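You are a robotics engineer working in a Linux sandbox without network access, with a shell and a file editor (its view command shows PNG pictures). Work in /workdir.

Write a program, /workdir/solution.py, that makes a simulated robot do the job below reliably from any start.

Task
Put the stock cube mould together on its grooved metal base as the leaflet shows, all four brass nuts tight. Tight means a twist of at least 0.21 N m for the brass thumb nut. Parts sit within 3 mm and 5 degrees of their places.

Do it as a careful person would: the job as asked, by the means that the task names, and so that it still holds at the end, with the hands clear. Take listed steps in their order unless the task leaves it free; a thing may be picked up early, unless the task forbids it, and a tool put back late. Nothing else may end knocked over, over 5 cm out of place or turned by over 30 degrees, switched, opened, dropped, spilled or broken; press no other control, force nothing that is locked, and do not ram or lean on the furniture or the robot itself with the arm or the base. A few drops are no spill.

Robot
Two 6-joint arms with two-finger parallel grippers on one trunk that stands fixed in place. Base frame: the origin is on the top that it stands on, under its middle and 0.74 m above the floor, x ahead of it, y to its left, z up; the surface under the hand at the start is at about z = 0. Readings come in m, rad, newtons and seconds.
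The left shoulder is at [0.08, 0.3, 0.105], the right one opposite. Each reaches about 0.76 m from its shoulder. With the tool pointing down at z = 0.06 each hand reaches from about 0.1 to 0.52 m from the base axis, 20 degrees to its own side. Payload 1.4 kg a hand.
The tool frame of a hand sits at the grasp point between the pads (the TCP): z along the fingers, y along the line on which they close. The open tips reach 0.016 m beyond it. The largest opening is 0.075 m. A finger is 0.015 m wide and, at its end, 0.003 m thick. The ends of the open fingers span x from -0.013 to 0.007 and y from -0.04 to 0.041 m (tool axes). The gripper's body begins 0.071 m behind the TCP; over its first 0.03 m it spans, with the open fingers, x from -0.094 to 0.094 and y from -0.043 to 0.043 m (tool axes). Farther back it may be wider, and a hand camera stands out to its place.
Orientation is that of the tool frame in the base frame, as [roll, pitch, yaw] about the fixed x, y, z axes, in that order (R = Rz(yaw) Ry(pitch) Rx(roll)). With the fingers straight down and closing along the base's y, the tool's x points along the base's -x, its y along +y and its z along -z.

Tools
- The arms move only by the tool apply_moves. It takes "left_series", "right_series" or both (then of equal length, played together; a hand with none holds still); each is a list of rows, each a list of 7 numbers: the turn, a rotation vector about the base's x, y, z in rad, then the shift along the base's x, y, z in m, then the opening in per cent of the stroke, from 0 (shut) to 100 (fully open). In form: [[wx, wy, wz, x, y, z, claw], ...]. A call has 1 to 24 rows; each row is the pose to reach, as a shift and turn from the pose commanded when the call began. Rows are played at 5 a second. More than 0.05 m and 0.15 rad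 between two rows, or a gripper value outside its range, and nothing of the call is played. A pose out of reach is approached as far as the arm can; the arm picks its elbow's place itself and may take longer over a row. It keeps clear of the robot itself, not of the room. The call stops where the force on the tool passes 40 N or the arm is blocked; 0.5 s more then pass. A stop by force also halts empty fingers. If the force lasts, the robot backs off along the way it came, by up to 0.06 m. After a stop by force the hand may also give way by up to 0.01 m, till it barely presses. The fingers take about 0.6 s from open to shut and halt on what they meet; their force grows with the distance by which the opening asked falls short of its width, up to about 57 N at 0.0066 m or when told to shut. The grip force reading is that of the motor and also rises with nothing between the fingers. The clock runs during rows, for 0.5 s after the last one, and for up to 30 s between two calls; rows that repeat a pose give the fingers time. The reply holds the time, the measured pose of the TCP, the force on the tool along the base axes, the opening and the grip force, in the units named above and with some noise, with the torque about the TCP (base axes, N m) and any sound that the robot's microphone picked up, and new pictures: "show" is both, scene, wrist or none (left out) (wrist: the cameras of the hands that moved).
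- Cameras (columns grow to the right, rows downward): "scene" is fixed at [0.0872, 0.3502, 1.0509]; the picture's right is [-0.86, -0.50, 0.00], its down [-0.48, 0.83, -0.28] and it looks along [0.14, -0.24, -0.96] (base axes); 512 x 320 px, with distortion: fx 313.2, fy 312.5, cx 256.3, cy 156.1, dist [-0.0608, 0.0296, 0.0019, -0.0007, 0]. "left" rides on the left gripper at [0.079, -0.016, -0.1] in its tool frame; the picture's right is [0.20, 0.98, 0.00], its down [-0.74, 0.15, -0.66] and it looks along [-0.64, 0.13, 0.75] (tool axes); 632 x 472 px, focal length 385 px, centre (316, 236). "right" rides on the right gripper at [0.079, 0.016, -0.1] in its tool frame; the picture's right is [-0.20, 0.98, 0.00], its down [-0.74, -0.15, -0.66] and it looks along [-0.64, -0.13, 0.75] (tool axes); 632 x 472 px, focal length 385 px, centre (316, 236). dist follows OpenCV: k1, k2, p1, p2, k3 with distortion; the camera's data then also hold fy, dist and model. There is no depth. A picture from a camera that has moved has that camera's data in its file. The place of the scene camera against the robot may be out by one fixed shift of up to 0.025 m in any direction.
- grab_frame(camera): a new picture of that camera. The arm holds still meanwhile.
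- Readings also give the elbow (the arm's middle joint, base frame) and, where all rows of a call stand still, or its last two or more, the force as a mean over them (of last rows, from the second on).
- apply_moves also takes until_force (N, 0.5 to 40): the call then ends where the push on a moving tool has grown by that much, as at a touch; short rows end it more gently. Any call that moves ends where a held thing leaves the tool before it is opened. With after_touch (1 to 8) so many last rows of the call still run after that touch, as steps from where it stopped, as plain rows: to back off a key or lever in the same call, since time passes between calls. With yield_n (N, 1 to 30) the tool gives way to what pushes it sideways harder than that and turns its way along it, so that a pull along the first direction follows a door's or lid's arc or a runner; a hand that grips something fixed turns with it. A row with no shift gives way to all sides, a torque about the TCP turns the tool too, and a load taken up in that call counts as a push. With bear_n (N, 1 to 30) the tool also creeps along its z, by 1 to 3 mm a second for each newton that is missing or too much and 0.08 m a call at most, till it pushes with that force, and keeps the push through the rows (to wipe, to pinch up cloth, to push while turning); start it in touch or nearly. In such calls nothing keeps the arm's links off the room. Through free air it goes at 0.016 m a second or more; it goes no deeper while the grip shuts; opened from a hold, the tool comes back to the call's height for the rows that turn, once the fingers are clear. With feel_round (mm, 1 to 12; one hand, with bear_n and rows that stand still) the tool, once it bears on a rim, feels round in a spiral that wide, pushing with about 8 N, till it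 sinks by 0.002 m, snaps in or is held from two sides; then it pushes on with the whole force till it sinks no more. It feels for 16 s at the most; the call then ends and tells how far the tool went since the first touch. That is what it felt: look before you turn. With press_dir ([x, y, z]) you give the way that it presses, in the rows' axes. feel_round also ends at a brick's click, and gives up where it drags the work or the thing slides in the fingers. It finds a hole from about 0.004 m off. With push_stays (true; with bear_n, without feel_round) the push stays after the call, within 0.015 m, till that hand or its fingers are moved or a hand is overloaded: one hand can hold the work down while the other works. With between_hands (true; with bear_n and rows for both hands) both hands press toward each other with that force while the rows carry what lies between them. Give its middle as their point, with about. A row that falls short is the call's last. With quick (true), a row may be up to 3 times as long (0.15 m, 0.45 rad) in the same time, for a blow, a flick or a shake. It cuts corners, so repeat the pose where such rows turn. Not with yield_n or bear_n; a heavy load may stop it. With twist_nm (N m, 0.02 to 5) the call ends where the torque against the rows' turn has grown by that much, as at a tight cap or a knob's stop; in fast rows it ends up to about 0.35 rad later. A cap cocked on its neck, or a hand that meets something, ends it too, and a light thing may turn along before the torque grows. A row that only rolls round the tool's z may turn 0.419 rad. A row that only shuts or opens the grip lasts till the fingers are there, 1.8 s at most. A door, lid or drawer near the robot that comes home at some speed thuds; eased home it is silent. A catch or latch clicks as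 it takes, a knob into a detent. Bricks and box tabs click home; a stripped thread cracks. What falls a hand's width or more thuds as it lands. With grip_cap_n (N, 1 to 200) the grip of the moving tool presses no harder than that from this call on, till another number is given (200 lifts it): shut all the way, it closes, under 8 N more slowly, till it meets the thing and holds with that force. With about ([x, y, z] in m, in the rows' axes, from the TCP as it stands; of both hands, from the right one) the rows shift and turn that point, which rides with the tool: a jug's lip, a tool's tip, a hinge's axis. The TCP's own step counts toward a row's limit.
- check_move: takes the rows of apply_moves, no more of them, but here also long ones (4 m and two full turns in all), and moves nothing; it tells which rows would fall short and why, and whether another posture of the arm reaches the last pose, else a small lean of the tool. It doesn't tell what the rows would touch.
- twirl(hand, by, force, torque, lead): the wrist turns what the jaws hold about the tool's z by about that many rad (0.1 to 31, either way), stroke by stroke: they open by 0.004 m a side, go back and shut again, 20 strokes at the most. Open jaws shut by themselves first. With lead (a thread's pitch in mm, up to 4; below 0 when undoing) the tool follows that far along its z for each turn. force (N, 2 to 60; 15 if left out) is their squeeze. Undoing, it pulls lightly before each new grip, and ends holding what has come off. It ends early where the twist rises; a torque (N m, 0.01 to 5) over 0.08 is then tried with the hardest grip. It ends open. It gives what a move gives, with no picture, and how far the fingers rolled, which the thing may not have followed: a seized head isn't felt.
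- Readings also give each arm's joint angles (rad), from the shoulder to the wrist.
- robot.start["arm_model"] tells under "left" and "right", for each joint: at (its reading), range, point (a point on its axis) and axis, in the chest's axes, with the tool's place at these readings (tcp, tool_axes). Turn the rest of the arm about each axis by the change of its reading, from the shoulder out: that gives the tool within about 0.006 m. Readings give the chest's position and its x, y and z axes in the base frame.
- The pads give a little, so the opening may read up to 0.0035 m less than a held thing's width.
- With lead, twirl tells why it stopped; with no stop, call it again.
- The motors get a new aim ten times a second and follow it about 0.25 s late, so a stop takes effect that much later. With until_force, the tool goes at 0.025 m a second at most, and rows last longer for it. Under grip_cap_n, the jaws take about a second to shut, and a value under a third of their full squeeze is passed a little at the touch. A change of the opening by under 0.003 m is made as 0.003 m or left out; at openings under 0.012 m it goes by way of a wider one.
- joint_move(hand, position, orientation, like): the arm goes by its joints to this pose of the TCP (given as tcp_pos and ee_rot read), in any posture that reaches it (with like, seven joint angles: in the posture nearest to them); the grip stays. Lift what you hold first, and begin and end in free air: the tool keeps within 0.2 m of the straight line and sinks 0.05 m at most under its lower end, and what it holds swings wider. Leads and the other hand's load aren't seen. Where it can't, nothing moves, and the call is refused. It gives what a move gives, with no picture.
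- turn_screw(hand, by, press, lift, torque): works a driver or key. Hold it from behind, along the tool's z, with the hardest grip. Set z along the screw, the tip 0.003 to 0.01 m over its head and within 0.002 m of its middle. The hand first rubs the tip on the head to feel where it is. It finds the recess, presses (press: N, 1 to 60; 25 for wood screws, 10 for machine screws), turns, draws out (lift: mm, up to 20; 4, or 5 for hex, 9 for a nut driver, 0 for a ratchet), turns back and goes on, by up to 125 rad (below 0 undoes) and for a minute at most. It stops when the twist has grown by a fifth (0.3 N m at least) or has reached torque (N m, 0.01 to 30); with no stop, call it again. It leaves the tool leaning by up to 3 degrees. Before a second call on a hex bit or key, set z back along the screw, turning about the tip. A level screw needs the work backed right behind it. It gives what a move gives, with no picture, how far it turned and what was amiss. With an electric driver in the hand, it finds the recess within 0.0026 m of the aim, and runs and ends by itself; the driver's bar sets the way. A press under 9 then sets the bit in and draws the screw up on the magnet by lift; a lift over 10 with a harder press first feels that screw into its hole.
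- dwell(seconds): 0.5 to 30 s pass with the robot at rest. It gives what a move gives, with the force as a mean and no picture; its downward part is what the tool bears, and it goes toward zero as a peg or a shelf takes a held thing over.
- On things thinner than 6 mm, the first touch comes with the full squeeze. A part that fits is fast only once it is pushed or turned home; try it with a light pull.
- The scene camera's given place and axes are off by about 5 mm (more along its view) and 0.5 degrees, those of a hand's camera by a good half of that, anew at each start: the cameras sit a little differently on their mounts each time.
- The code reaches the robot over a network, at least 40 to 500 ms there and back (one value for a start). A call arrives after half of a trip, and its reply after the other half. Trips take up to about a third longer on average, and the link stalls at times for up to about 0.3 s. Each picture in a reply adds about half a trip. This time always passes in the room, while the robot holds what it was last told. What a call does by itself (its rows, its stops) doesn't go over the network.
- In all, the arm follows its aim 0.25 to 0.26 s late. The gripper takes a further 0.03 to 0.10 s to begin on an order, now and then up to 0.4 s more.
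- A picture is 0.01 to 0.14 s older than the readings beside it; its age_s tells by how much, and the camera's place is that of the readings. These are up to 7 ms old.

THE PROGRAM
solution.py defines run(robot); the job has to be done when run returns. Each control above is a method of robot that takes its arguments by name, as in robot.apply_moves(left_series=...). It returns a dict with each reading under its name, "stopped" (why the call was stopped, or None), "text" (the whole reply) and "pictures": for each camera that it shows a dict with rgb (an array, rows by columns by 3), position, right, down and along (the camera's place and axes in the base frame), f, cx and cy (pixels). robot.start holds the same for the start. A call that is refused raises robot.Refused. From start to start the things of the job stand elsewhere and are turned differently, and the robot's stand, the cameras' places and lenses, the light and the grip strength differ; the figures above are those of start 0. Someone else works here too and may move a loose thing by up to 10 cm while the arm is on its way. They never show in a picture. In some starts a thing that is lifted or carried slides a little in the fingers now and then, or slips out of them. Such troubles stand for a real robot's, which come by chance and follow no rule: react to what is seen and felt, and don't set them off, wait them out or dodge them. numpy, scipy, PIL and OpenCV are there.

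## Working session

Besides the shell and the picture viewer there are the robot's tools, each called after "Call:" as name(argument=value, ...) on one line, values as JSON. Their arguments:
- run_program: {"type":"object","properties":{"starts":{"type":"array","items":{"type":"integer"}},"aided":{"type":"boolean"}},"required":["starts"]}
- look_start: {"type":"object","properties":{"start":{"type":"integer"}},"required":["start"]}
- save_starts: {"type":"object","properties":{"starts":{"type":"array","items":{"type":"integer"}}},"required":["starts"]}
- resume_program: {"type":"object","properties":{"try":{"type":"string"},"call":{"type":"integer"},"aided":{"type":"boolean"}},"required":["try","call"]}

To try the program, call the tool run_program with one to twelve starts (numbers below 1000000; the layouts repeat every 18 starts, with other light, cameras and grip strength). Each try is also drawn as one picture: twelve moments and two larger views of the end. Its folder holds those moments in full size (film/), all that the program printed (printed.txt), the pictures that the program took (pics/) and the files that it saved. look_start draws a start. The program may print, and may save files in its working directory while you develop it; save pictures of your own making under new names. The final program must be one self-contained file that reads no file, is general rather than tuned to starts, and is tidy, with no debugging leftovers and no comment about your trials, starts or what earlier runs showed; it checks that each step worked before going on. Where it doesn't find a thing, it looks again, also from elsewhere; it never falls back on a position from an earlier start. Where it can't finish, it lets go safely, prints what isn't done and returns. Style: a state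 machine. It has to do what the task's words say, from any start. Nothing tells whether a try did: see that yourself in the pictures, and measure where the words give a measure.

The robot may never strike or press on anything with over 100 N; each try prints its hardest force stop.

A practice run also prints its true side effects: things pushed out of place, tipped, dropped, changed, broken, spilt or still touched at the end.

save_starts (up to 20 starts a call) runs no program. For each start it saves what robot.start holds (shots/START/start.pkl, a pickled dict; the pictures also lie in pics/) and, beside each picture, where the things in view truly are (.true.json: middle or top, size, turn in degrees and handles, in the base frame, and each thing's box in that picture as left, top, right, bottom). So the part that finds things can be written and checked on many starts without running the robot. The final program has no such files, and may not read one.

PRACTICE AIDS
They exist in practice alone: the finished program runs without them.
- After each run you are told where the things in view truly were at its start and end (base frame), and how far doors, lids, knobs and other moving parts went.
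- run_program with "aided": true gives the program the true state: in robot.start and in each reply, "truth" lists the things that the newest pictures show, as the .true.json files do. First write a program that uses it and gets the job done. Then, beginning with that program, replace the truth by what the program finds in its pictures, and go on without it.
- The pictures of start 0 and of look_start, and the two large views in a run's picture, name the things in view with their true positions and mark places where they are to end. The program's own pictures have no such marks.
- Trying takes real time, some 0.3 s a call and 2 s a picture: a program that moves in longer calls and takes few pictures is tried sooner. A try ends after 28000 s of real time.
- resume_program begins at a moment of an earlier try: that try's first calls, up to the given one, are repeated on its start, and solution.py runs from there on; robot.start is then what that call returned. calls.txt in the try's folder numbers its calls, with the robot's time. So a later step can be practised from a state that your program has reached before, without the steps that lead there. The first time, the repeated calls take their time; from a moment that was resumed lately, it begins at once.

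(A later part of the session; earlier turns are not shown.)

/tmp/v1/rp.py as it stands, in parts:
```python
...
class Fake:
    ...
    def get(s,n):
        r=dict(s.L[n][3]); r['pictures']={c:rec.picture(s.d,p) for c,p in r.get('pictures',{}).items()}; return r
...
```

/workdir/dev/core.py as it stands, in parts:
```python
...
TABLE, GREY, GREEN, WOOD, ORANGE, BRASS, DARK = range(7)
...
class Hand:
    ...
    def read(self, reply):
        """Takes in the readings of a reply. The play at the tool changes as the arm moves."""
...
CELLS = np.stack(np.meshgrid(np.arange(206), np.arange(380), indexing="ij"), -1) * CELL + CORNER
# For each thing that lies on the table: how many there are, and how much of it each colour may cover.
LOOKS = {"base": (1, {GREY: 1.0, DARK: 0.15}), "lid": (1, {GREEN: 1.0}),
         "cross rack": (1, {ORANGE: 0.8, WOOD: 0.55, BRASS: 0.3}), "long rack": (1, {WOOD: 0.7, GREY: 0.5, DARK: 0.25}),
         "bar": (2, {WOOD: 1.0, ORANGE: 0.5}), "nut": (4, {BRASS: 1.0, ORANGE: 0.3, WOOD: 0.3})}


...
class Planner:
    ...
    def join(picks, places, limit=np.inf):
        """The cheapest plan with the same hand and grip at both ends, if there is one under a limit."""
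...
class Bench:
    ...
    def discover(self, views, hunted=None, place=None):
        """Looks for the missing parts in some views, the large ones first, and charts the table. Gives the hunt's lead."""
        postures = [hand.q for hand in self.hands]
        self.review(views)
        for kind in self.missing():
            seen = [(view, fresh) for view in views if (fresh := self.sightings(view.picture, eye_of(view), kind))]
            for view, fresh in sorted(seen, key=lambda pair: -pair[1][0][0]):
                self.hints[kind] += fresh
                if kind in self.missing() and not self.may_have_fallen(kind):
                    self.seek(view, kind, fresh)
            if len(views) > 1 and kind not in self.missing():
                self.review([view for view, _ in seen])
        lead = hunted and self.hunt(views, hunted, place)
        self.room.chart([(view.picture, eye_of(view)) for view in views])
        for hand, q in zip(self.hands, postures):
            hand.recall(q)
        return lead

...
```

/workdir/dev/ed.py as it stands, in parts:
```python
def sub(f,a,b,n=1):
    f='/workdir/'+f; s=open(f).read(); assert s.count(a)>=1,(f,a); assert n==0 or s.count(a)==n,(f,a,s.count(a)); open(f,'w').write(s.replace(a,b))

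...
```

```bash
cd /workdir && python3 - <<'EOF'
import sys; sys.path.insert(0,'dev')
from ed import sub
sub('src/50_table.py','''# For each thing that lies on the table: how many there are, and how much of it each colour may cover.
LOOKS = {"base": (1, {GREY: 1.0, DARK: 0.15}), "lid": (1, {GREEN: 1.0}),
         "cross rack": (1, {ORANGE: 0.8, WOOD: 0.55, BRASS: 0.3}), "long rack": (1, {WOOD: 0.7, GREY: 0.5, DARK: 0.25}),
         "bar": (2, {WOOD: 1.0, ORANGE: 0.5}), "nut": (4, {BRASS: 1.0, ORANGE: 0.3, WOOD: 0.3})}''',
'''# For each thing that lies on the table: how many there are, and how much of it each colour may cover.
# They are looked for in this order. The lid comes last, as its few edges tell least about an arm's errors.
LOOKS = {"base": (1, {GREY: 1.0, DARK: 0.15}),
         "cross rack": (1, {ORANGE: 0.8, WOOD: 0.55, BRASS: 0.3}), "long rack": (1, {WOOD: 0.7, GREY: 0.5, DARK: 0.25}),
         "bar": (2, {WOOD: 1.0, ORANGE: 0.5}), "nut": (4, {BRASS: 1.0, ORANGE: 0.3, WOOD: 0.3}), "lid": (1, {GREEN: 1.0})}''')
sub('src/70_bench.py','Looks for the missing parts in some views, the large ones first, and charts the table.','Looks for the missing parts in some views, and charts the table.')
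EOF
python3 dev/build.py; cd dev; mkdir -p /tmp/v2 && cp core.py rp.py dv.py rec.py sv.py sv3.py sv5.py /tmp/v2/; sort -u -t_ -k2 /tmp/list -o /tmp/list; 
cat > cmp5.py <<'EOF'
import re,sys
L=[{l.split()[0]:l.strip() for l in open(f'/tmp/sv5_{v}.txt')} for v in sys.argv[1:]]
for k in L[-1]:
    if 'skip' in L[-1][k]: continue
    print(k[9:].ljust(4),'|'.join((re.sub(r'\|.*\[','[',d.get(k,'-').split('err ',1)[-1]).replace("'",'').replace(' rack','').replace('0.','').replace('l ','').replace('r ','').replace('cross','c').replace('base','b').replace('nut','n').replace(', ','')).ljust(27) for d in L))
EOF
cd /tmp/v2; for s in 1 2; do SEED=$s OMP_NUM_THREADS=1 python3 sv5.py $(cat /tmp/list) > /tmp/sv5_v2_$s.txt 2>&1 & done; wait
```

```text
Still running in the background as job /tmp/bash_jobs.1000/43c2c6a2f39c (pid 14482).
```

```bash
while pgrep -f sv5.py >/dev/null; do sleep 5; done; python3 /workdir/dev/cmp5.py v1_1 v2_1 v2_2
```

```text
10   0/26/5 83/75 78/38 [b]     |0/4/3 83/75 86/79 [b]      |0/4/3 84/75 86/78 [b]      
109  3/4/3 91/86 90/85 []       |3/4/3 91/86 90/86 []       |3/4/3 91/86 90/86 []       
115  4/7/7 87/85 84/76 []       |4/7/7 87/85 84/75 []       |4/7/7 87/85 84/75 []       
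121  2/3/2 89/78 91/73 [n]      |2/3/10 89/78 88/58 [n]     |2/3/2 89/78 91/72 [n]      
123  1/2/1 88/82 88/82 [c]      |2/2/1 88/82 89/84 [c]      |2/2/1 88/82 89/83 [c]      
195  2/4/2 90/87 89/80 [c]      |2/2/1 90/87 90/87 [c]      |2/2/1 90/87 90/87 [c]      
197  4/4/4 81/77 82/73 []       |4/5/4 81/77 82/73 []       |4/4/4 82/75 82/74 []       
213  2/2/1 86/79 91/86 [c]      |2/2/1 86/79 91/86 [c]      |2/2/1 86/79 91/86 [c]      
220  1/2/0 87/85 90/86 [c]      |0/0/1 87/84 90/85 [c]      |0/0/1 87/84 90/85 [c]      
222  9/10/8 94/91 86/79 []      |9/10/8 94/91 86/79 []      |9/10/8 94/91 86/79 []      
223  5/7/7 83/80 86/75 []       |5/7/7 83/80 86/76 []       |5/7/7 83/80 86/76 []       
224  4/5/4 87/73 86/74 [cn]     |4/5/4 87/72 86/67 [cn]     |4/5/4 87/72 86/69 [cn]     
226  0/26/4 76/58 77/36 [b]     |0/3/1 76/57 89/83 [b]      |0/2/1 77/57 88/77 [b]      
232  4/4/4 89/87 85/69 []       |4/4/4 89/87 85/70 []       |4/4/4 89/87 85/70 []       
233  1/1/1 87/82 88/83 []       |1/1/1 87/82 88/82 []       |1/1/1 87/82 88/82 []       
306  0/11/1 86/47 80/60 [b]     |0/3/1 88/83 87/73 [b]      |0/3/1 88/83 87/73 [b]      
309  3/4/3 84/80 91/84 []       |3/3/3 85/80 91/82 []       |2/3/3 81/65 91/85 []       
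314  3/4/2 80/66 80/69 [cn]     |3/4/3 80/65 79/67 [cn]     |3/4/3 80/64 79/67 [cn]     
315  1/3/2 85/80 84/70 []       |1/3/2 85/80 84/72 [c]      |1/3/2 85/80 84/71 [c]      
316  0/13/4 86/75 84/59 [b]     |0/5/3 86/74 90/84 [b]      |0/5/3 86/74 90/85 [b]      
319  0/2/2 81/76 83/71 [n]      |1/2/2 81/76 83/71 [n]      |1/2/2 81/75 83/71 [n]      
370  0/27/5 84/72 75/43 [b]     |0/4/3 85/72 83/66 [b]      |0/5/3 85/71 83/66 [b]      
411  1/2/1 90/87 89/84 [c]      |2/3/2 90/87 89/85 [c]      |2/3/2 90/87 89/85 [c]      
414  4/10/2 84/78 79/64 [c]     |3/4/2 85/78 86/70 [c]      |3/4/2 85/78 86/70 [c]      
415  2/3/3 87/82 88/82 [n]      |2/3/2 86/82 88/82 [n]      |2/3/2 86/82 88/82 [n]      
417  4/5/4 87/82 90/81 []       |3/4/3 87/82 91/81 []       |4/5/4 87/82 90/81 []       
423  1/3/2 90/86 87/74 []       |1/2/1 90/88 88/75 []       |1/2/1 90/88 88/76 []       
426  3/4/2 83/77 79/69 [c]      |2/0/2 84/78 79/69 [clid]   |2/3/1 84/78 79/71 [c]      
428  6/5/5 91/87 84/76 [c]      |5/4/4 91/88 85/77 [c]      |5/4/4 91/88 85/77 [c]      
8    2/3/2 89/84 88/79 [c]      |1/3/2 89/83 88/80 [c]      |1/3/2 89/83 88/78 [c]      
```

```bash
cd /workdir && sed -i 's/^BAR_SHIFTS = .*/BAR_SHIFTS = (0.0, -0.0035, 0.0035, 0.0065)/' src/74_fit.py && python3 dev/build.py && cd dev && OMP_NUM_THREADS=1 timeout 500 python3 smoke.py 0 2>&1 | tail -5; python3 unused.py; cd ..; rm -rf dev/src_036; cp -r src dev/src_036; cp dev/core.py solution.py; python3 -c "import ast;ast.parse(open('solution.py').read())"; awk 'length>135' solution.py | wc -l
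```

```text
The mould is together and its four nuts are tight.
636 calls 20 checks
never read ['_']
attrs never read []
long lines []
0
```

Call:
run_program(starts=[432,433,435,436,438,441,442,444,446,447,448,449])

```text
start 432: the program ran to its end; ended at 2443 s after 1146 calls; force stops 0; side effects: none; picture: runs/036_start432/film.png
truly, at the start (base frame, m): mould base middle [0.371, 0.114, 0.039], turned -95.0 degrees; long slat middle [0.19, 0.41, 0.025], turned -126.0 degrees; long slat middle [0.214, 0.392, 0.025], turned -126.0 degrees; long slat middle [0.238, 0.375, 0.025], turned -126.0 degrees; long slat middle [0.263, 0.357, 0.025], turned -126.0 degrees; cross slat middle [0.451, 0.484, 0.021], turned 2.0 degrees; cross slat middle [0.452, 0.452, 0.021], turned 2.0 degrees; cross slat middle [0.454, 0.421, 0.021], turned 2.0 degrees; cross slat middle [0.455, 0.389, 0.021], turned 2.0 degrees; cross slat middle [0.456, 0.357, 0.021], turned 2.0 degrees; cross slat middle [0.457, 0.325, 0.021], turned 2.0 degrees; mould lid middle [0.409, -0.16, 0.018], turned -89.0 degrees; clamp bar middle [0.272, -0.346, 0.006], turned -10.0 degrees; clamp bar middle [0.157, -0.202, 0.006], turned -84.0 degrees; brass thumb nut middle [0.508, 0.071, 0.008], turned -82.0 degrees; brass thumb nut middle [0.281, -0.148, 0.008], turned -86.0 degrees
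truly, at the end (base frame, m): mould base middle [0.371, 0.114, 0.039], turned -95.0 degrees; mould lid middle [0.37, 0.113, 0.058], turned -95.0 degrees; clamp bar middle [0.366, 0.054, 0.06], turned -4.0 degrees; clamp bar middle [0.376, 0.174, 0.06], turned -5.0 degrees; brass thumb nut middle [0.445, 0.047, 0.074], turned 165.0 degrees; brass thumb nut middle [0.456, 0.167, 0.074], turned -123.0 degrees; brass thumb nut middle [0.296, 0.181, 0.074], turned 81.0 degrees; brass thumb nut middle [0.286, 0.061, 0.074], turned -109.0 degrees; handle post middle [0.193, -0.59, 0.056], turned -90.0 degrees; thumb knob middle [0.133, -0.59, 0.023], turned -90.0 degrees; peg board middle [0.163, -0.59, 0.015], turned -90.0 degrees; sesame oil cruet middle [0.123, -0.672, 0.044], turned -90.0 degrees; pepper shaker middle [0.196, -0.672, 0.038], turned -90.0 degrees; slat holder middle [0.226, 0.384, 0.008], turned -126.0 degrees; salt shaker middle [0.123, -0.745, 0.038], turned -90.0 degrees; rice vinegar cruet middle [0.196, -0.745, 0.044], turned -90.0 degrees
pick: the left arm has met something
pick: the nut isn't where it was
pick: the nut isn't where it was
pick: the left arm has met something
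The mould is together and its four nuts are tight.

start 433: the program ran to its end; ended at 1643 s after 990 calls; force stops 0; side effects: none; picture: runs/036_start433/film.png
truly, at the start (base frame, m): mould base middle [0.273, 0.11, 0.039], turned -80.0 degrees; long slat middle [0.253, 0.41, 0.025], turned -97.0 degrees; long slat middle [0.283, 0.406, 0.025], turned -97.0 degrees; long slat middle [0.313, 0.402, 0.025], turned -97.0 degrees; long slat middle [0.343, 0.398, 0.025], turned -97.0 degrees; cross slat middle [0.495, 0.466, 0.021], turned -10.0 degrees; cross slat middle [0.49, 0.434, 0.021], turned -10.0 degrees; cross slat middle [0.484, 0.403, 0.021], turned -10.0 degrees; cross slat middle [0.478, 0.372, 0.021], turned -10.0 degrees; cross slat middle [0.472, 0.341, 0.021], turned -10.0 degrees; cross slat middle [0.466, 0.309, 0.021], turned -10.0 degrees; mould lid middle [0.448, -0.138, 0.018], turned -88.0 degrees; clamp bar middle [0.303, -0.173, 0.006], turned -68.0 degrees; clamp bar middle [0.2, -0.197, 0.006], turned 87.0 degrees; brass thumb nut middle [0.428, 0.1, 0.008], turned 48.0 degrees; brass thumb nut middle [0.494, 0.019, 0.008], turned -141.0 degrees
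truly, at the end (base frame, m): mould base middle [0.273, 0.11, 0.039], turned -80.0 degrees; mould lid middle [0.273, 0.109, 0.058], turned -80.0 degrees; clamp bar middle [0.283, 0.051, 0.06], turned -170.0 degrees; clamp bar middle [0.261, 0.169, 0.06], turned -170.0 degrees; brass thumb nut middle [0.204, 0.037, 0.074], turned 90.0 degrees; brass thumb nut middle [0.341, 0.183, 0.074], turned -4.0 degrees; brass thumb nut middle [0.183, 0.155, 0.074], turned 108.0 degrees; brass thumb nut middle [0.362, 0.065, 0.074], turned 143.0 degrees; handle post middle [0.193, -0.59, 0.056], turned -90.0 degrees; thumb knob middle [0.133, -0.59, 0.023], turned -90.0 degrees; peg board middle [0.163, -0.59, 0.015], turned -90.0 degrees; sesame oil cruet middle [0.123, -0.672, 0.044], turned -90.0 degrees; pepper shaker middle [0.196, -0.672, 0.038], turned -90.0 degrees; salt shaker middle [0.123, -0.745, 0.038], turned -90.0 degrees; slat holder middle [0.297, 0.404, 0.008], turned -98.0 degrees; rice vinegar cruet middle [0.196, -0.745, 0.044], turned -90.0 degrees
The mould is together and its four nuts are tight.

start 435: the program ran to its end; ended at 2140 s after 1088 calls; force stops 0; side effects: none; picture: runs/036_start435/film.png
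truly, at the start (base frame, m): mould base middle [0.374, 0.001, 0.039], turned 97.0 degrees; long slat middle [0.216, 0.298, 0.025], turned -105.0 degrees; long slat middle [0.245, 0.291, 0.025], turned -105.0 degrees; long slat middle [0.274, 0.283, 0.025], turned -105.0 degrees; long slat middle [0.303, 0.275, 0.025], turned -105.0 degrees; cross slat middle [0.429, 0.376, 0.021], turned 24.0 degrees; cross slat middle [0.442, 0.346, 0.021], turned 24.0 degrees; cross slat middle [0.455, 0.317, 0.021], turned 24.0 degrees; cross slat middle [0.468, 0.288, 0.021], turned 24.0 degrees; cross slat middle [0.48, 0.259, 0.021], turned 24.0 degrees; cross slat middle [0.493, 0.23, 0.021], turned 24.0 degrees; mould lid middle [0.44, -0.253, 0.018], turned -88.0 degrees; clamp bar middle [0.177, 0.07, 0.006], turned -130.0 degrees; clamp bar middle [0.305, -0.466, 0.006], turned 58.0 degrees; brass thumb nut middle [0.028, -0.128, 0.008], turned 74.0 degrees; brass thumb nut middle [0.215, -0.159, 0.008], turned -175.0 degrees
truly, at the end (base frame, m): mould base middle [0.374, 0.001, 0.039], turned 97.0 degrees; mould lid middle [0.374, 0.001, 0.059], turned -83.0 degrees; clamp bar middle [0.366, 0.061, 0.06], turned 6.0 degrees; clamp bar middle [0.382, -0.059, 0.06], turned -173.0 degrees; brass thumb nut middle [0.446, 0.07, 0.074], turned -43.0 degrees; brass thumb nut middle [0.302, -0.068, 0.074], turned -163.0 degrees; brass thumb nut middle [0.461, -0.049, 0.074], turned 70.0 degrees; brass thumb nut middle [0.287, 0.051, 0.074], turned 112.0 degrees; handle post middle [0.193, -0.69, 0.056], turned -90.0 degrees; thumb knob middle [0.133, -0.69, 0.023], turned -90.0 degrees; peg board middle [0.163, -0.69, 0.015], turned -90.0 degrees; sesame oil cruet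 middle [0.123, -0.772, 0.044], turned -90.0 degrees; pepper shaker middle [0.196, -0.772, 0.038], turned -90.0 degrees; slat holder middle [0.259, 0.287, 0.008], turned -105.0 degrees; salt shaker middle [0.123, -0.845, 0.038], turned -90.0 degrees; rice vinegar cruet middle [0.196, -0.845, 0.044], turned -90.0 degrees
carry: right arm: stopped in row 4 (right hand): the held thing left the tool; the commanded pose is now the measured one
The mould is together and its four nuts are tight.

start 436: the program ran to its end; ended at 2494 s after 1256 calls; force stops 0; side effects: none; picture: runs/036_start436/film.png
truly, at the start (base frame, m): mould base middle [0.381, -0.075, 0.039], turned -96.0 degrees; long slat middle [0.21, 0.207, 0.025], turned -103.0 degrees; long slat middle [0.239, 0.2, 0.025], turned -103.0 degrees; long slat middle [0.268, 0.194, 0.025], turned -103.0 degrees; long slat middle [0.297, 0.187, 0.025], turned -103.0 degrees; cross slat middle [0.434, 0.276, 0.021], turned 4.0 degrees; cross slat middle [0.436, 0.244, 0.021], turned 4.0 degrees; cross slat middle [0.438, 0.213, 0.021], turned 4.0 degrees; cross slat middle [0.44, 0.181, 0.021], turned 4.0 degrees; cross slat middle [0.442, 0.149, 0.021], turned 4.0 degrees; cross slat middle [0.444, 0.117, 0.021], turned 4.0 degrees; mould lid middle [0.436, -0.331, 0.018], turned -75.0 degrees; clamp bar middle [0.237, -0.338, 0.006], turned -87.0 degrees; clamp bar middle [0.3, -0.368, 0.006], turned -85.0 degrees; brass thumb nut middle [0.168, -0.183, 0.008], turned 141.0 degrees; brass thumb nut middle [0.097, -0.433, 0.008], turned 80.0 degrees
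truly, at the end (base frame, m): mould base middle [0.414, -0.13, 0.039], turned -30.0 degrees; long slat middle [0.391, -0.169, 0.03], turned -30.0 degrees; long slat middle [0.406, -0.143, 0.03], turned -30.0 degrees; long slat middle [0.436, -0.091, 0.03], turned -30.0 degrees; long slat middle [0.421, -0.117, 0.03], turned -30.0 degrees; cross slat middle [0.375, -0.107, 0.034], turned 60.0 degrees; cross slat middle [0.349, -0.093, 0.034], turned 60.0 degrees; mould lid middle [0.413, -0.131, 0.058], turned 151.0 degrees; clamp bar middle [0.362, -0.101, 0.06], turned -120.0 degrees; clamp bar middle [0.466, -0.16, 0.06], turned -120.0 degrees; brass thumb nut middle [0.506, -0.09, 0.074], turned 150.0 degrees; brass thumb nut middle [0.402, -0.03, 0.074], turned 161.0 degrees; brass thumb nut middle [0.322, -0.169, 0.074], turned 141.0 degrees; brass thumb nut middle [0.426, -0.229, 0.074], turned -41.0 degrees; handle post middle [0.193, -0.79, 0.056], turned -90.0 degrees; thumb knob middle [0.133, -0.79, 0.023], turned -90.0 degrees
carry: the bar isn't where it was
carry: the bar isn't where it was
screw: the right arm has met something
screw: the right arm has met something
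screw: the base isn't where it was
The mould is together and its four nuts are tight.

start 438: the program ran to its end; ended at 2040 s after 1038 calls; force stops 0; side effects: none; picture: runs/036_start438/film.png
truly, at the start (base frame, m): mould base middle [0.388, -0.183, 0.039], turned -89.0 degrees; long slat middle [0.138, -0.01, 0.025], turned -106.0 degrees; long slat middle [0.167, -0.018, 0.025], turned -106.0 degrees; long slat middle [0.196, -0.027, 0.025], turned -106.0 degrees; long slat middle [0.225, -0.035, 0.025], turned -106.0 degrees; cross slat middle [0.447, 0.17, 0.021], turned 5.0 degrees; cross slat middle [0.449, 0.139, 0.021], turned 5.0 degrees; cross slat middle [0.452, 0.107, 0.021], turned 5.0 degrees; cross slat middle [0.455, 0.075, 0.021], turned 5.0 degrees; cross slat middle [0.458, 0.044, 0.021], turned 5.0 degrees; cross slat middle [0.461, 0.012, 0.021], turned 5.0 degrees; mould lid middle [0.453, -0.435, 0.018], turned -90.0 degrees; clamp bar middle [0.338, -0.435, 0.006], turned -94.0 degrees; clamp bar middle [0.288, -0.452, 0.006], turned -92.0 degrees; brass thumb nut middle [0.232, -0.182, 0.008], turned -122.0 degrees; brass thumb nut middle [0.146, -0.505, 0.008], turned -79.0 degrees
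truly, at the end (base frame, m): mould base middle [0.387, -0.183, 0.039], turned -89.0 degrees; long slat middle [0.343, -0.184, 0.03], turned -89.0 degrees; long slat middle [0.373, -0.184, 0.03], turned -89.0 degrees; long slat middle [0.433, -0.183, 0.03], turned 91.0 degrees; long slat middle [0.403, -0.183, 0.03], turned -89.0 degrees; cross slat middle [0.387, -0.138, 0.034], turned 1.0 degrees; cross slat middle [0.386, -0.108, 0.034], turned 1.0 degrees; cross slat middle [0.388, -0.168, 0.034], turned 1.0 degrees; cross slat middle [0.388, -0.198, 0.034], turned 1.0 degrees; cross slat middle [0.388, -0.228, 0.034], turned 1.0 degrees; mould lid middle [0.387, -0.184, 0.058], turned 91.0 degrees; clamp bar middle [0.389, -0.244, 0.06], turned 0.0 degrees; clamp bar middle [0.386, -0.124, 0.06], turned 0.0 degrees; brass thumb nut middle [0.468, -0.242, 0.074], turned -85.0 degrees; brass thumb nut middle [0.308, -0.244, 0.074], turned -166.0 degrees; brass thumb nut middle [0.307, -0.124, 0.074], turned 28.0 degrees
The mould is together and its four nuts are tight.

start 441: the program ran to its end; ended at 2069 s after 1159 calls; force stops 0; side effects: none; picture: runs/036_start441/film.png
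truly, at the start (base frame, m): mould base middle [0.253, 0.079, 0.039], turned 178.0 degrees; long slat middle [0.299, 0.403, 0.025], turned -107.0 degrees; long slat middle [0.328, 0.395, 0.025], turned -107.0 degrees; long slat middle [0.357, 0.386, 0.025], turned -107.0 degrees; long slat middle [0.385, 0.377, 0.025], turned -107.0 degrees; cross slat middle [0.518, 0.441, 0.021], turned 10.0 degrees; cross slat middle [0.523, 0.41, 0.021], turned 10.0 degrees; cross slat middle [0.528, 0.378, 0.021], turned 10.0 degrees; cross slat middle [0.534, 0.347, 0.021], turned 10.0 degrees; cross slat middle [0.539, 0.315, 0.021], turned 10.0 degrees; cross slat middle [0.544, 0.284, 0.021], turned 10.0 degrees; mould lid middle [0.451, -0.141, 0.018], turned -89.0 degrees; clamp bar middle [0.34, -0.134, 0.006], turned -87.0 degrees; clamp bar middle [0.223, -0.345, 0.006], turned 8.0 degrees; brass thumb nut middle [0.42, 0.009, 0.008], turned -2.0 degrees; brass thumb nut middle [0.234, -0.088, 0.008], turned 134.0 degrees
truly, at the end (base frame, m): mould base middle [0.253, 0.079, 0.039], turned 178.0 degrees; mould lid middle [0.255, 0.08, 0.059], turned 178.0 degrees; clamp bar middle [0.313, 0.078, 0.06], turned -91.0 degrees; clamp bar middle [0.193, 0.081, 0.06], turned 88.0 degrees; brass thumb nut middle [0.315, 0.157, 0.074], turned 112.0 degrees; brass thumb nut middle [0.311, -0.003, 0.074], turned -121.0 degrees; brass thumb nut middle [0.191, 0.0, 0.074], turned -26.0 degrees; brass thumb nut middle [0.195, 0.16, 0.074], turned 12.0 degrees; handle post middle [0.193, -0.59, 0.056], turned -90.0 degrees; thumb knob middle [0.133, -0.59, 0.023], turned -90.0 degrees; peg board middle [0.163, -0.59, 0.015], turned -90.0 degrees; sesame oil cruet middle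 [0.123, -0.672, 0.044], turned -90.0 degrees; pepper shaker middle [0.196, -0.672, 0.038], turned -90.0 degrees; salt shaker middle [0.123, -0.745, 0.038], turned -90.0 degrees; rice vinegar cruet middle [0.196, -0.745, 0.044], turned -90.0 degrees; slat holder middle [0.341, 0.391, 0.008], turned -106.0 degrees
carry: right arm: stopped in row 4 (right hand): the held thing left the tool; the commanded pose is now the measured one
carry: left arm: stopped in row 4 (left hand): the held thing left the tool; the commanded pose is now the measured one
pick: the left arm has met something
pick: the right arm has met something
inspect: the nut isn't where it was
pick: the nut isn't where it was
The mould is together and its four nuts are tight.

start 442: the program ran to its end; ended at 2600 s after 1335 calls; force stops 0; side effects: none; picture: runs/036_start442/film.png
truly, at the start (base frame, m): mould base middle [0.381, -0.094, 0.039], turned -103.0 degrees; long slat middle [0.22, 0.188, 0.025], turned -92.0 degrees; long slat middle [0.25, 0.187, 0.025], turned -92.0 degrees; long slat middle [0.28, 0.186, 0.025], turned -92.0 degrees; long slat middle [0.31, 0.186, 0.025], turned -92.0 degrees; cross slat middle [0.534, 0.257, 0.021], turned -26.0 degrees; cross slat middle [0.52, 0.229, 0.021], turned -26.0 degrees; cross slat middle [0.506, 0.2, 0.021], turned -26.0 degrees; cross slat middle [0.492, 0.171, 0.021], turned -26.0 degrees; cross slat middle [0.478, 0.143, 0.021], turned -26.0 degrees; cross slat middle [0.464, 0.114, 0.021], turned -26.0 degrees; mould lid middle [0.46, -0.367, 0.018], turned -88.0 degrees; clamp bar middle [0.352, -0.336, 0.006], turned -91.0 degrees; clamp bar middle [0.125, -0.471, 0.006], turned -116.0 degrees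; brass thumb nut middle [0.337, -0.509, 0.008], turned -134.0 degrees; brass thumb nut middle [0.173, -0.097, 0.008], turned -106.0 degrees
truly, at the end (base frame, m): mould base middle [0.381, -0.093, 0.039], turned -103.0 degrees; mould lid middle [0.381, -0.092, 0.058], turned 77.0 degrees; clamp bar middle [0.368, -0.151, 0.06], turned -13.0 degrees; clamp bar middle [0.394, -0.035, 0.06], turned -14.0 degrees; brass thumb nut middle [0.472, -0.053, 0.074], turned -36.0 degrees; brass thumb nut middle [0.316, -0.017, 0.074], turned 136.0 degrees; brass thumb nut middle [0.289, -0.134, 0.074], turned 48.0 degrees; brass thumb nut middle [0.445, -0.17, 0.074], turned -148.0 degrees; handle post middle [0.193, -0.79, 0.056], turned -90.0 degrees; thumb knob middle [0.133, -0.79, 0.023], turned -90.0 degrees; peg board middle [0.163, -0.79, 0.015], turned -90.0 degrees; sesame oil cruet middle [0.123, -0.872, 0.044], turned -90.0 degrees; pepper shaker middle [0.196, -0.872, 0.038], turned -90.0 degrees; slat holder middle [0.262, 0.186, 0.008], turned -92.0 degrees
carry: right arm: stopped in row 4 (right hand): the held thing left the tool; the commanded pose is now the measured one
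inspect: the nut isn't where it was
The mould is together and its four nuts are tight.

start 444: the program ran to its end; ended at 2162 s after 1130 calls; force stops 0; side effects: none; picture: runs/036_start444/film.png
truly, at the start (base frame, m): mould base middle [0.388, -0.01, 0.039], turned 88.0 degrees; long slat middle [0.19, 0.301, 0.025], turned -120.0 degrees; long slat middle [0.216, 0.286, 0.025], turned -120.0 degrees; long slat middle [0.242, 0.271, 0.025], turned -120.0 degrees; long slat middle [0.268, 0.256, 0.025], turned -120.0 degrees; cross slat middle [0.443, 0.343, 0.021], turned -1.0 degrees; cross slat middle [0.442, 0.312, 0.021], turned -1.0 degrees; cross slat middle [0.442, 0.28, 0.021], turned -1.0 degrees; cross slat middle [0.441, 0.248, 0.021], turned -1.0 degrees; cross slat middle [0.44, 0.216, 0.021], turned -1.0 degrees; cross slat middle [0.439, 0.184, 0.021], turned -1.0 degrees; mould lid middle [0.453, -0.235, 0.018], turned -90.0 degrees; clamp bar middle [0.319, -0.23, 0.006], turned -63.0 degrees; clamp bar middle [0.309, -0.385, 0.006], turned 13.0 degrees; brass thumb nut middle [0.225, -0.098, 0.008], turned -10.0 degrees; brass thumb nut middle [0.087, -0.129, 0.008], turned -176.0 degrees
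truly, at the end (base frame, m): mould base middle [0.388, -0.01, 0.039], turned 88.0 degrees; mould lid middle [0.387, -0.009, 0.059], turned -92.0 degrees; clamp bar middle [0.386, -0.07, 0.06], turned -2.0 degrees; clamp bar middle [0.39, 0.049, 0.06], turned -2.0 degrees; brass thumb nut middle [0.305, -0.067, 0.074], turned -172.0 degrees; brass thumb nut middle [0.47, 0.047, 0.074], turned -171.0 degrees; brass thumb nut middle [0.465, -0.073, 0.074], turned 136.0 degrees; brass thumb nut middle [0.31, 0.053, 0.074], turned -134.0 degrees; handle post middle [0.193, -0.69, 0.056], turned -90.0 degrees; thumb knob middle [0.133, -0.69, 0.023], turned -90.0 degrees; peg board middle [0.163, -0.69, 0.015], turned -90.0 degrees; sesame oil cruet middle [0.123, -0.772, 0.044], turned -90.0 degrees; pepper shaker middle [0.196, -0.772, 0.038], turned -90.0 degrees; slat holder middle [0.228, 0.279, 0.008], turned -120.0 degrees; salt shaker middle [0.123, -0.845, 0.038], turned -90.0 degrees; rice vinegar cruet middle [0.196, -0.845, 0.044], turned -90.0 degrees
The mould is together and its four nuts are tight.

start 446: the program ran to its end; ended at 1754 s after 991 calls; force stops 0; side effects: none; picture: runs/036_start446/film.png
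truly, at the start (base frame, m): mould base middle [0.302, 0.179, 0.039], turned 10.0 degrees; long slat middle [0.213, 0.473, 0.025], turned -103.0 degrees; long slat middle [0.242, 0.466, 0.025], turned -103.0 degrees; long slat middle [0.271, 0.459, 0.025], turned -103.0 degrees; long slat middle [0.3, 0.452, 0.025], turned -103.0 degrees; cross slat middle [0.451, 0.506, 0.021], turned 0.0 degrees; cross slat middle [0.452, 0.474, 0.021], turned 0.0 degrees; cross slat middle [0.452, 0.442, 0.021], turned 0.0 degrees; cross slat middle [0.452, 0.41, 0.021], turned 0.0 degrees; cross slat middle [0.452, 0.378, 0.021], turned 0.0 degrees; cross slat middle [0.452, 0.347, 0.021], turned 0.0 degrees; mould lid middle [0.403, -0.104, 0.018], turned -95.0 degrees; clamp bar middle [0.291, -0.058, 0.006], turned -85.0 degrees; clamp bar middle [0.203, -0.053, 0.006], turned -90.0 degrees; brass thumb nut middle [0.14, 0.145, 0.008], turned -6.0 degrees; brass thumb nut middle [0.116, 0.025, 0.008], turned -105.0 degrees
truly, at the end (base frame, m): mould base middle [0.302, 0.179, 0.039], turned 10.0 degrees; mould lid middle [0.303, 0.18, 0.059], turned 11.0 degrees; clamp bar middle [0.243, 0.169, 0.06], turned -79.0 degrees; clamp bar middle [0.36, 0.191, 0.06], turned -80.0 degrees; brass thumb nut middle [0.346, 0.269, 0.074], turned 6.0 degrees; brass thumb nut middle [0.375, 0.112, 0.074], turned -102.0 degrees; brass thumb nut middle [0.257, 0.09, 0.074], turned 22.0 degrees; brass thumb nut middle [0.228, 0.247, 0.074], turned -11.0 degrees; handle post middle [0.143, -0.54, 0.056], turned -90.0 degrees; thumb knob middle [0.083, -0.54, 0.023], turned -90.0 degrees; peg board middle [0.113, -0.54, 0.015], turned -90.0 degrees; sesame oil cruet middle [0.073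, -0.622, 0.044], turned -90.0 degrees; pepper shaker middle [0.146, -0.622, 0.038], turned -90.0 degrees; slat holder middle [0.255, 0.463, 0.008], turned -103.0 degrees; salt shaker middle [0.073, -0.695, 0.038], turned -90.0 degrees; rice vinegar cruet middle [0.146, -0.695, 0.044], turned -90.0 degrees
The mould is together and its four nuts are tight.

start 447: the program ran to its end; ended at 1970 s after 1052 calls; force stops 0; side effects: none; picture: runs/036_start447/film.png
truly, at the start (base frame, m): mould base middle [0.368, 0.11, 0.039], turned -90.0 degrees; long slat middle [0.231, 0.359, 0.025], turned -74.0 degrees; long slat middle [0.26, 0.367, 0.025], turned -74.0 degrees; long slat middle [0.288, 0.376, 0.025], turned -74.0 degrees; long slat middle [0.317, 0.384, 0.025], turned -74.0 degrees; cross slat middle [0.46, 0.457, 0.021], turned 13.0 degrees; cross slat middle [0.467, 0.426, 0.021], turned 13.0 degrees; cross slat middle [0.474, 0.395, 0.021], turned 13.0 degrees; cross slat middle [0.481, 0.364, 0.021], turned 13.0 degrees; cross slat middle [0.488, 0.333, 0.021], turned 13.0 degrees; cross slat middle [0.495, 0.302, 0.021], turned 13.0 degrees; mould lid middle [0.461, -0.136, 0.018], turned 90.0 degrees; clamp bar middle [0.349, -0.125, 0.006], turned -92.0 degrees; clamp bar middle [0.302, -0.15, 0.006], turned -90.0 degrees; brass thumb nut middle [0.508, 0.089, 0.008], turned 10.0 degrees; brass thumb nut middle [0.173, 0.005, 0.008], turned -64.0 degrees
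truly, at the end (base frame, m): mould base middle [0.368, 0.11, 0.039], turned -90.0 degrees; mould lid middle [0.368, 0.108, 0.059], turned 90.0 degrees; clamp bar middle [0.368, 0.05, 0.06], turned 0.0 degrees; clamp bar middle [0.367, 0.171, 0.06], turned 0.0 degrees; brass thumb nut middle [0.448, 0.17, 0.075], turned -109.0 degrees; brass thumb nut middle [0.448, 0.05, 0.075], turned -163.0 degrees; brass thumb nut middle [0.288, 0.05, 0.074], turned 37.0 degrees; brass thumb nut middle [0.288, 0.17, 0.074], turned -80.0 degrees; handle post middle [0.193, -0.59, 0.056], turned -90.0 degrees; thumb knob middle [0.133, -0.59, 0.023], turned -90.0 degrees; peg board middle [0.163, -0.59, 0.015], turned -90.0 degrees; sesame oil cruet middle [0.123, -0.672, 0.044], turned -90.0 degrees; pepper shaker middle [0.196, -0.672, 0.038], turned -90.0 degrees; salt shaker middle [0.123, -0.745, 0.038], turned -90.0 degrees; slat holder middle [0.273, 0.371, 0.008], turned -73.0 degrees; rice vinegar cruet middle [0.196, -0.745, 0.044], turned -90.0 degrees
pick: the nut isn't where it was
screw: the left arm has met something
The mould is together and its four nuts are tight.

start 448: the program ran to its end; ended at 1910 s after 1160 calls; force stops 0; side effects: none; picture: runs/036_start448/film.png
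truly, at the start (base frame, m): mould base middle [0.397, -0.079, 0.039], turned -92.0 degrees; long slat middle [0.137, 0.146, 0.025], turned -106.0 degrees; long slat middle [0.166, 0.138, 0.025], turned -106.0 degrees; long slat middle [0.195, 0.13, 0.025], turned -106.0 degrees; long slat middle [0.224, 0.122, 0.025], turned -106.0 degrees; cross slat middle [0.489, 0.263, 0.021], turned -17.0 degrees; cross slat middle [0.48, 0.232, 0.021], turned -17.0 degrees; cross slat middle [0.47, 0.202, 0.021], turned -17.0 degrees; cross slat middle [0.46, 0.172, 0.021], turned -17.0 degrees; cross slat middle [0.451, 0.141, 0.021], turned -17.0 degrees; cross slat middle [0.441, 0.111, 0.021], turned -17.0 degrees; mould lid middle [0.451, -0.315, 0.018], turned -90.0 degrees; clamp bar middle [0.322, -0.331, 0.006], turned -66.0 degrees; clamp bar middle [0.276, -0.516, 0.006], turned -7.0 degrees; brass thumb nut middle [0.236, -0.301, 0.008], turned -68.0 degrees; brass thumb nut middle [0.217, -0.24, 0.008], turned 164.0 degrees
truly, at the end (base frame, m): mould base middle [0.396, -0.079, 0.039], turned -92.0 degrees; mould lid middle [0.396, -0.08, 0.058], turned 88.0 degrees; clamp bar middle [0.394, -0.14, 0.06], turned -2.0 degrees; clamp bar middle [0.398, -0.02, 0.06], turned -2.0 degrees; brass thumb nut middle [0.314, -0.136, 0.074], turned 109.0 degrees; brass thumb nut middle [0.319, -0.016, 0.074], turned -35.0 degrees; brass thumb nut middle [0.474, -0.142, 0.074], turned 119.0 degrees; brass thumb nut middle [0.478, -0.022, 0.074], turned -82.0 degrees; handle post middle [0.193, -0.79, 0.056], turned -90.0 degrees; thumb knob middle [0.133, -0.79, 0.023], turned -90.0 degrees; peg board middle [0.163, -0.79, 0.015], turned -90.0 degrees; sesame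 oil cruet middle [0.123, -0.872, 0.044], turned -90.0 degrees; pepper shaker middle [0.196, -0.872, 0.038], turned -90.0 degrees; slat holder middle [0.18, 0.134, 0.008], turned -105.0 degrees
fit: the cross slat doesn't go home
inspect: the cross slat isn't where it was
The mould is together and its four nuts are tight.

start 449: the program ran to its end; ended at 2256 s after 1177 calls; force stops 0; side effects: none; picture: runs/036_start449/film.png
truly, at the start (base frame, m): mould base middle [0.399, -0.004, 0.039], turned -91.0 degrees; long slat middle [0.191, 0.238, 0.025], turned -87.0 degrees; long slat middle [0.221, 0.239, 0.025], turned -87.0 degrees; long slat middle [0.251, 0.241, 0.025], turned -87.0 degrees; long slat middle [0.281, 0.242, 0.025], turned -87.0 degrees; cross slat middle [0.462, 0.353, 0.021], turned -3.0 degrees; cross slat middle [0.46, 0.322, 0.021], turned -3.0 degrees; cross slat middle [0.459, 0.29, 0.021], turned -3.0 degrees; cross slat middle [0.457, 0.258, 0.021], turned -3.0 degrees; cross slat middle [0.455, 0.226, 0.021], turned -3.0 degrees; cross slat middle [0.454, 0.194, 0.021], turned -3.0 degrees; mould lid middle [0.44, -0.262, 0.018], turned -86.0 degrees; clamp bar middle [0.201, -0.369, 0.006], turned -125.0 degrees; clamp bar middle [0.272, 0.023, 0.006], turned -89.0 degrees; brass thumb nut middle [0.177, 0.05, 0.008], turned 85.0 degrees; brass thumb nut middle [0.164, -0.075, 0.008], turned 24.0 degrees
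truly, at the end (base frame, m): mould base middle [0.399, -0.004, 0.039], turned -91.0 degrees; mould lid middle [0.398, -0.003, 0.059], turned 89.0 degrees; clamp bar middle [0.398, -0.064, 0.06], turned 179.0 degrees; clamp bar middle [0.4, 0.056, 0.06], turned -1.0 degrees; brass thumb nut middle [0.32, 0.058, 0.074], turned 71.0 degrees; brass thumb nut middle [0.478, -0.065, 0.074], turned -157.0 degrees; brass thumb nut middle [0.48, 0.055, 0.074], turned -160.0 degrees; brass thumb nut middle [0.318, -0.062, 0.074], turned 76.0 degrees; handle post middle [0.193, -0.69, 0.056], turned -90.0 degrees; thumb knob middle [0.133, -0.69, 0.023], turned -90.0 degrees; peg board middle [0.163, -0.69, 0.015], turned -90.0 degrees; sesame oil cruet middle [0.123, -0.772, 0.044], turned -90.0 degrees; pepper shaker middle [0.196, -0.772, 0.038], turned -90.0 degrees; slat holder middle [0.234, 0.24, 0.008], turned -87.0 degrees; salt shaker middle [0.123, -0.845, 0.038], turned -90.0 degrees; rice vinegar cruet middle [0.196, -0.845, 0.044], turned -90.0 degrees
pick: the lid isn't where it was
The mould is together and its four nuts are tight.
```

```bash
cd /workdir; ls runs/036_start436 | head; ls runs/036_start436/pics | wc -l; cat dev/tr.py; cat runs/036_start436/printed.txt; tail -3 runs/036_start436/calls.txt | cut -c1-300; ls runs/036_start436/pics | tail -4
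```

```text
calls.txt
film
film.png
pics
printed.txt
solution.py
702
import glob,json,os,sys,numpy as np
run,a,b=sys.argv[1],int(sys.argv[2]),int(sys.argv[3]); last=None
for f in sorted(glob.glob(f'/workdir/runs/{run}/pics/*.json'),key=lambda f:int(os.path.basename(f).split('_')[0])):
    n=os.path.basename(f)[:-5]
    if not a<=int(n.split('_')[0])<=b: continue
    if 'scene' in n: print(n,end=' | '); continue
    d=json.load(open(f)); s=1 if 'left' in n else -1
    C=np.array([[0.2*s,.98,0],[-.74,.15*s,-.66],[-.64,.13*s,.75]]).T; R=np.c_[d['right'],d['down'],d['along']]@np.linalg.inv(C)
    p=d['position']+R@(np.array([0,0,.016])-(0.079,-.016*s,-.1))
    if last is None or np.linalg.norm((p-last)[:2])>0.03: print(n[:5],(p*1000).round().astype(int).tolist(),end=' | ')
    last=p
carry: the bar isn't where it was
carry: the bar isn't where it was
screw: the right arm has met something
screw: the right arm has met something
screw: the base isn't where it was
The mould is together and its four nuts are tight.
1254 2485.9 s apply_moves
1255 2491.7 s apply_moves
1256 2493.9 s apply_moves
985_right.json
985_right.png
994_right.json
994_right.png
```

View /workdir/runs/036_start436/film.png

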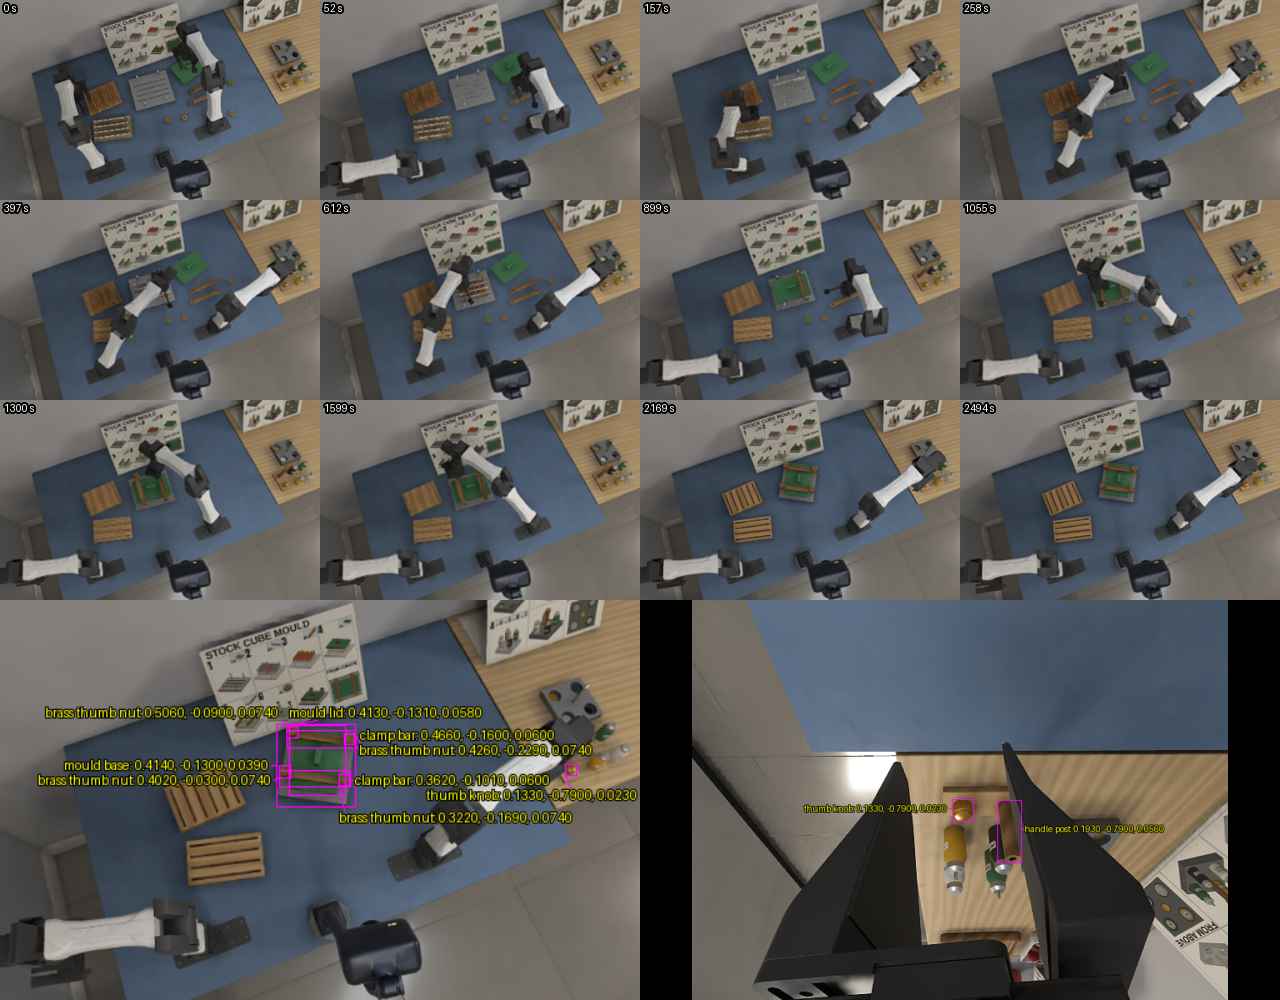

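```bash
cd /workdir; python3 dev/tr.py 036_start436 780 1260; echo; grep -v "apply_moves$" runs/036_start436/calls.txt | awk '$1>780' | head -40; ls runs/036_start436/pics/*.png | xargs -n1 basename | sort -n | awk -F_ '$1>1000{printf "%s ",$1}'; cat dev/mont.py
```

```text
781_r [298, -123, 82] | 846_r [467, -31, 105] | 1017_ [337, 13, 105] | 1086_ [483, -105, 92] | 1110_ [516, -124, 80] | 1117_ [480, -116, 92] | 1161_scene | 1164_ [345, 28, 120] | 1168_ [350, -154, 116] | 1170_ [428, -233, 98] | 1197_ [322, -164, 101] | 1231_ [505, -98, 97] | 1246_ [410, -17, 95] | 
1094 2169.0 s grab_frame
1003 1005 1011 1017 1020 1026 1032 1038 1044 1050 1056 1063 1069 1075 1081 1086 1089 1093 1106 1110 1117 1120 1124 1137 1138 1142 1155 1156 1157 1161 1164 1168 1170 1173 1176 1186 1189 1197 1200 1203 1213 1224 1231 1234 1236 1246 1249 1252 1262 1272 1275 1278 1285 1288 1290 1298 1301 1303 1310 1313 1316 import cv2, numpy as np, sys
# usage: mont.py out cols scale [r] files...
out,cols,scale=sys.argv[1],int(sys.argv[2]),float(sys.argv[3]); fs=sys.argv[4:]
rot=False
if fs[0]=='r': rot=True; fs=fs[1:]
ims=[]
for f in fs:
    im=cv2.imread(f)
    if rot: im=im[::-1,::-1].copy()
    im=cv2.resize(im,None,fx=scale,fy=scale,interpolation=cv2.INTER_CUBIC if scale>1 else cv2.INTER_AREA)
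    cv2.putText(im,f.split('/')[-1][:-4],(4,14),0,0.5,(0,255,255),1); ims.append(im)
h=max(i.shape[0] for i in ims); w=max(i.shape[1] for i in ims)
ims=[cv2.copyMakeBorder(i,0,h-i.shape[0],0,w-i.shape[1],0) for i in ims]
while len(ims)%cols: ims.append(np.zeros_like(ims[0]))
cv2.imwrite(out,np.vstack([np.hstack(ims[r:r+cols]) for r in range(0,len(ims),cols)]))
```

```bash
cd /workdir/runs/036_start436/pics; python3 /workdir/dev/mont.py /tmp/m.png 4 0.7 $(for n in 1086 1089 1093 1106 1110 1117 1120 1124 1137 1138 1142 1155; do ls ${n}_*.png; done); sed -n 1015,1100p ../calls.txt | awk '{printf "%s:%s ",$1,$2}'
```

```text
1015:2015.8 1016:2022.6 1017:2023.9 1018:2029.7 1019:2031.1 1020:2032.2 1021:2034.2 1022:2036.3 1023:2037.3 1024:2039.4 1025:2040.5 1026:2041.5 1027:2042.6 1028:2044.5 1029:2045.5 1030:2046.6 1031:2048.4 1032:2049.8 1033:2052.5 1034:2055.2 1035:2057.8 1036:2059.5 1037:2060.8 1038:2062.3 1039:2065.3 1040:2066.4 1041:2069.0 1042:2070.3 1043:2071.3 1044:2072.4 1045:2074.9 1046:2076.0 1047:2077.6 1048:2079.3 1049:2085.3 1050:2086.3 1051:2088.3 1052:2090.4 1053:2091.5 1054:2094.0 1055:2095.0 1056:2096.1 1057:2097.2 1058:2099.1 1059:2100.2 1060:2101.3 1061:2102.9 1062:2104.6 1063:2107.3 1064:2109.9 1065:2112.6 1066:2114.3 1067:2115.6 1068:2117.2 1069:2120.3 1070:2121.3 1071:2123.9 1072:2126.2 1073:2127.4 1074:2128.5 1075:2129.6 1076:2131.2 1077:2132.2 1078:2133.3 1079:2134.9 1080:2136.4 1081:2139.1 1082:2141.8 1083:2144.4 1084:2146.4 1085:2147.7 1086:2149.2 1087:2152.8 1088:2153.8 1089:2156.1 1090:2158.4 1091:2161.1 1092:2166.8 1093:2168.6 1094:2169.0 1095:2175.2 1096:2177.5 1097:2178.6 1098:2185.2 1099:2187.4 1100:2192.3 
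```

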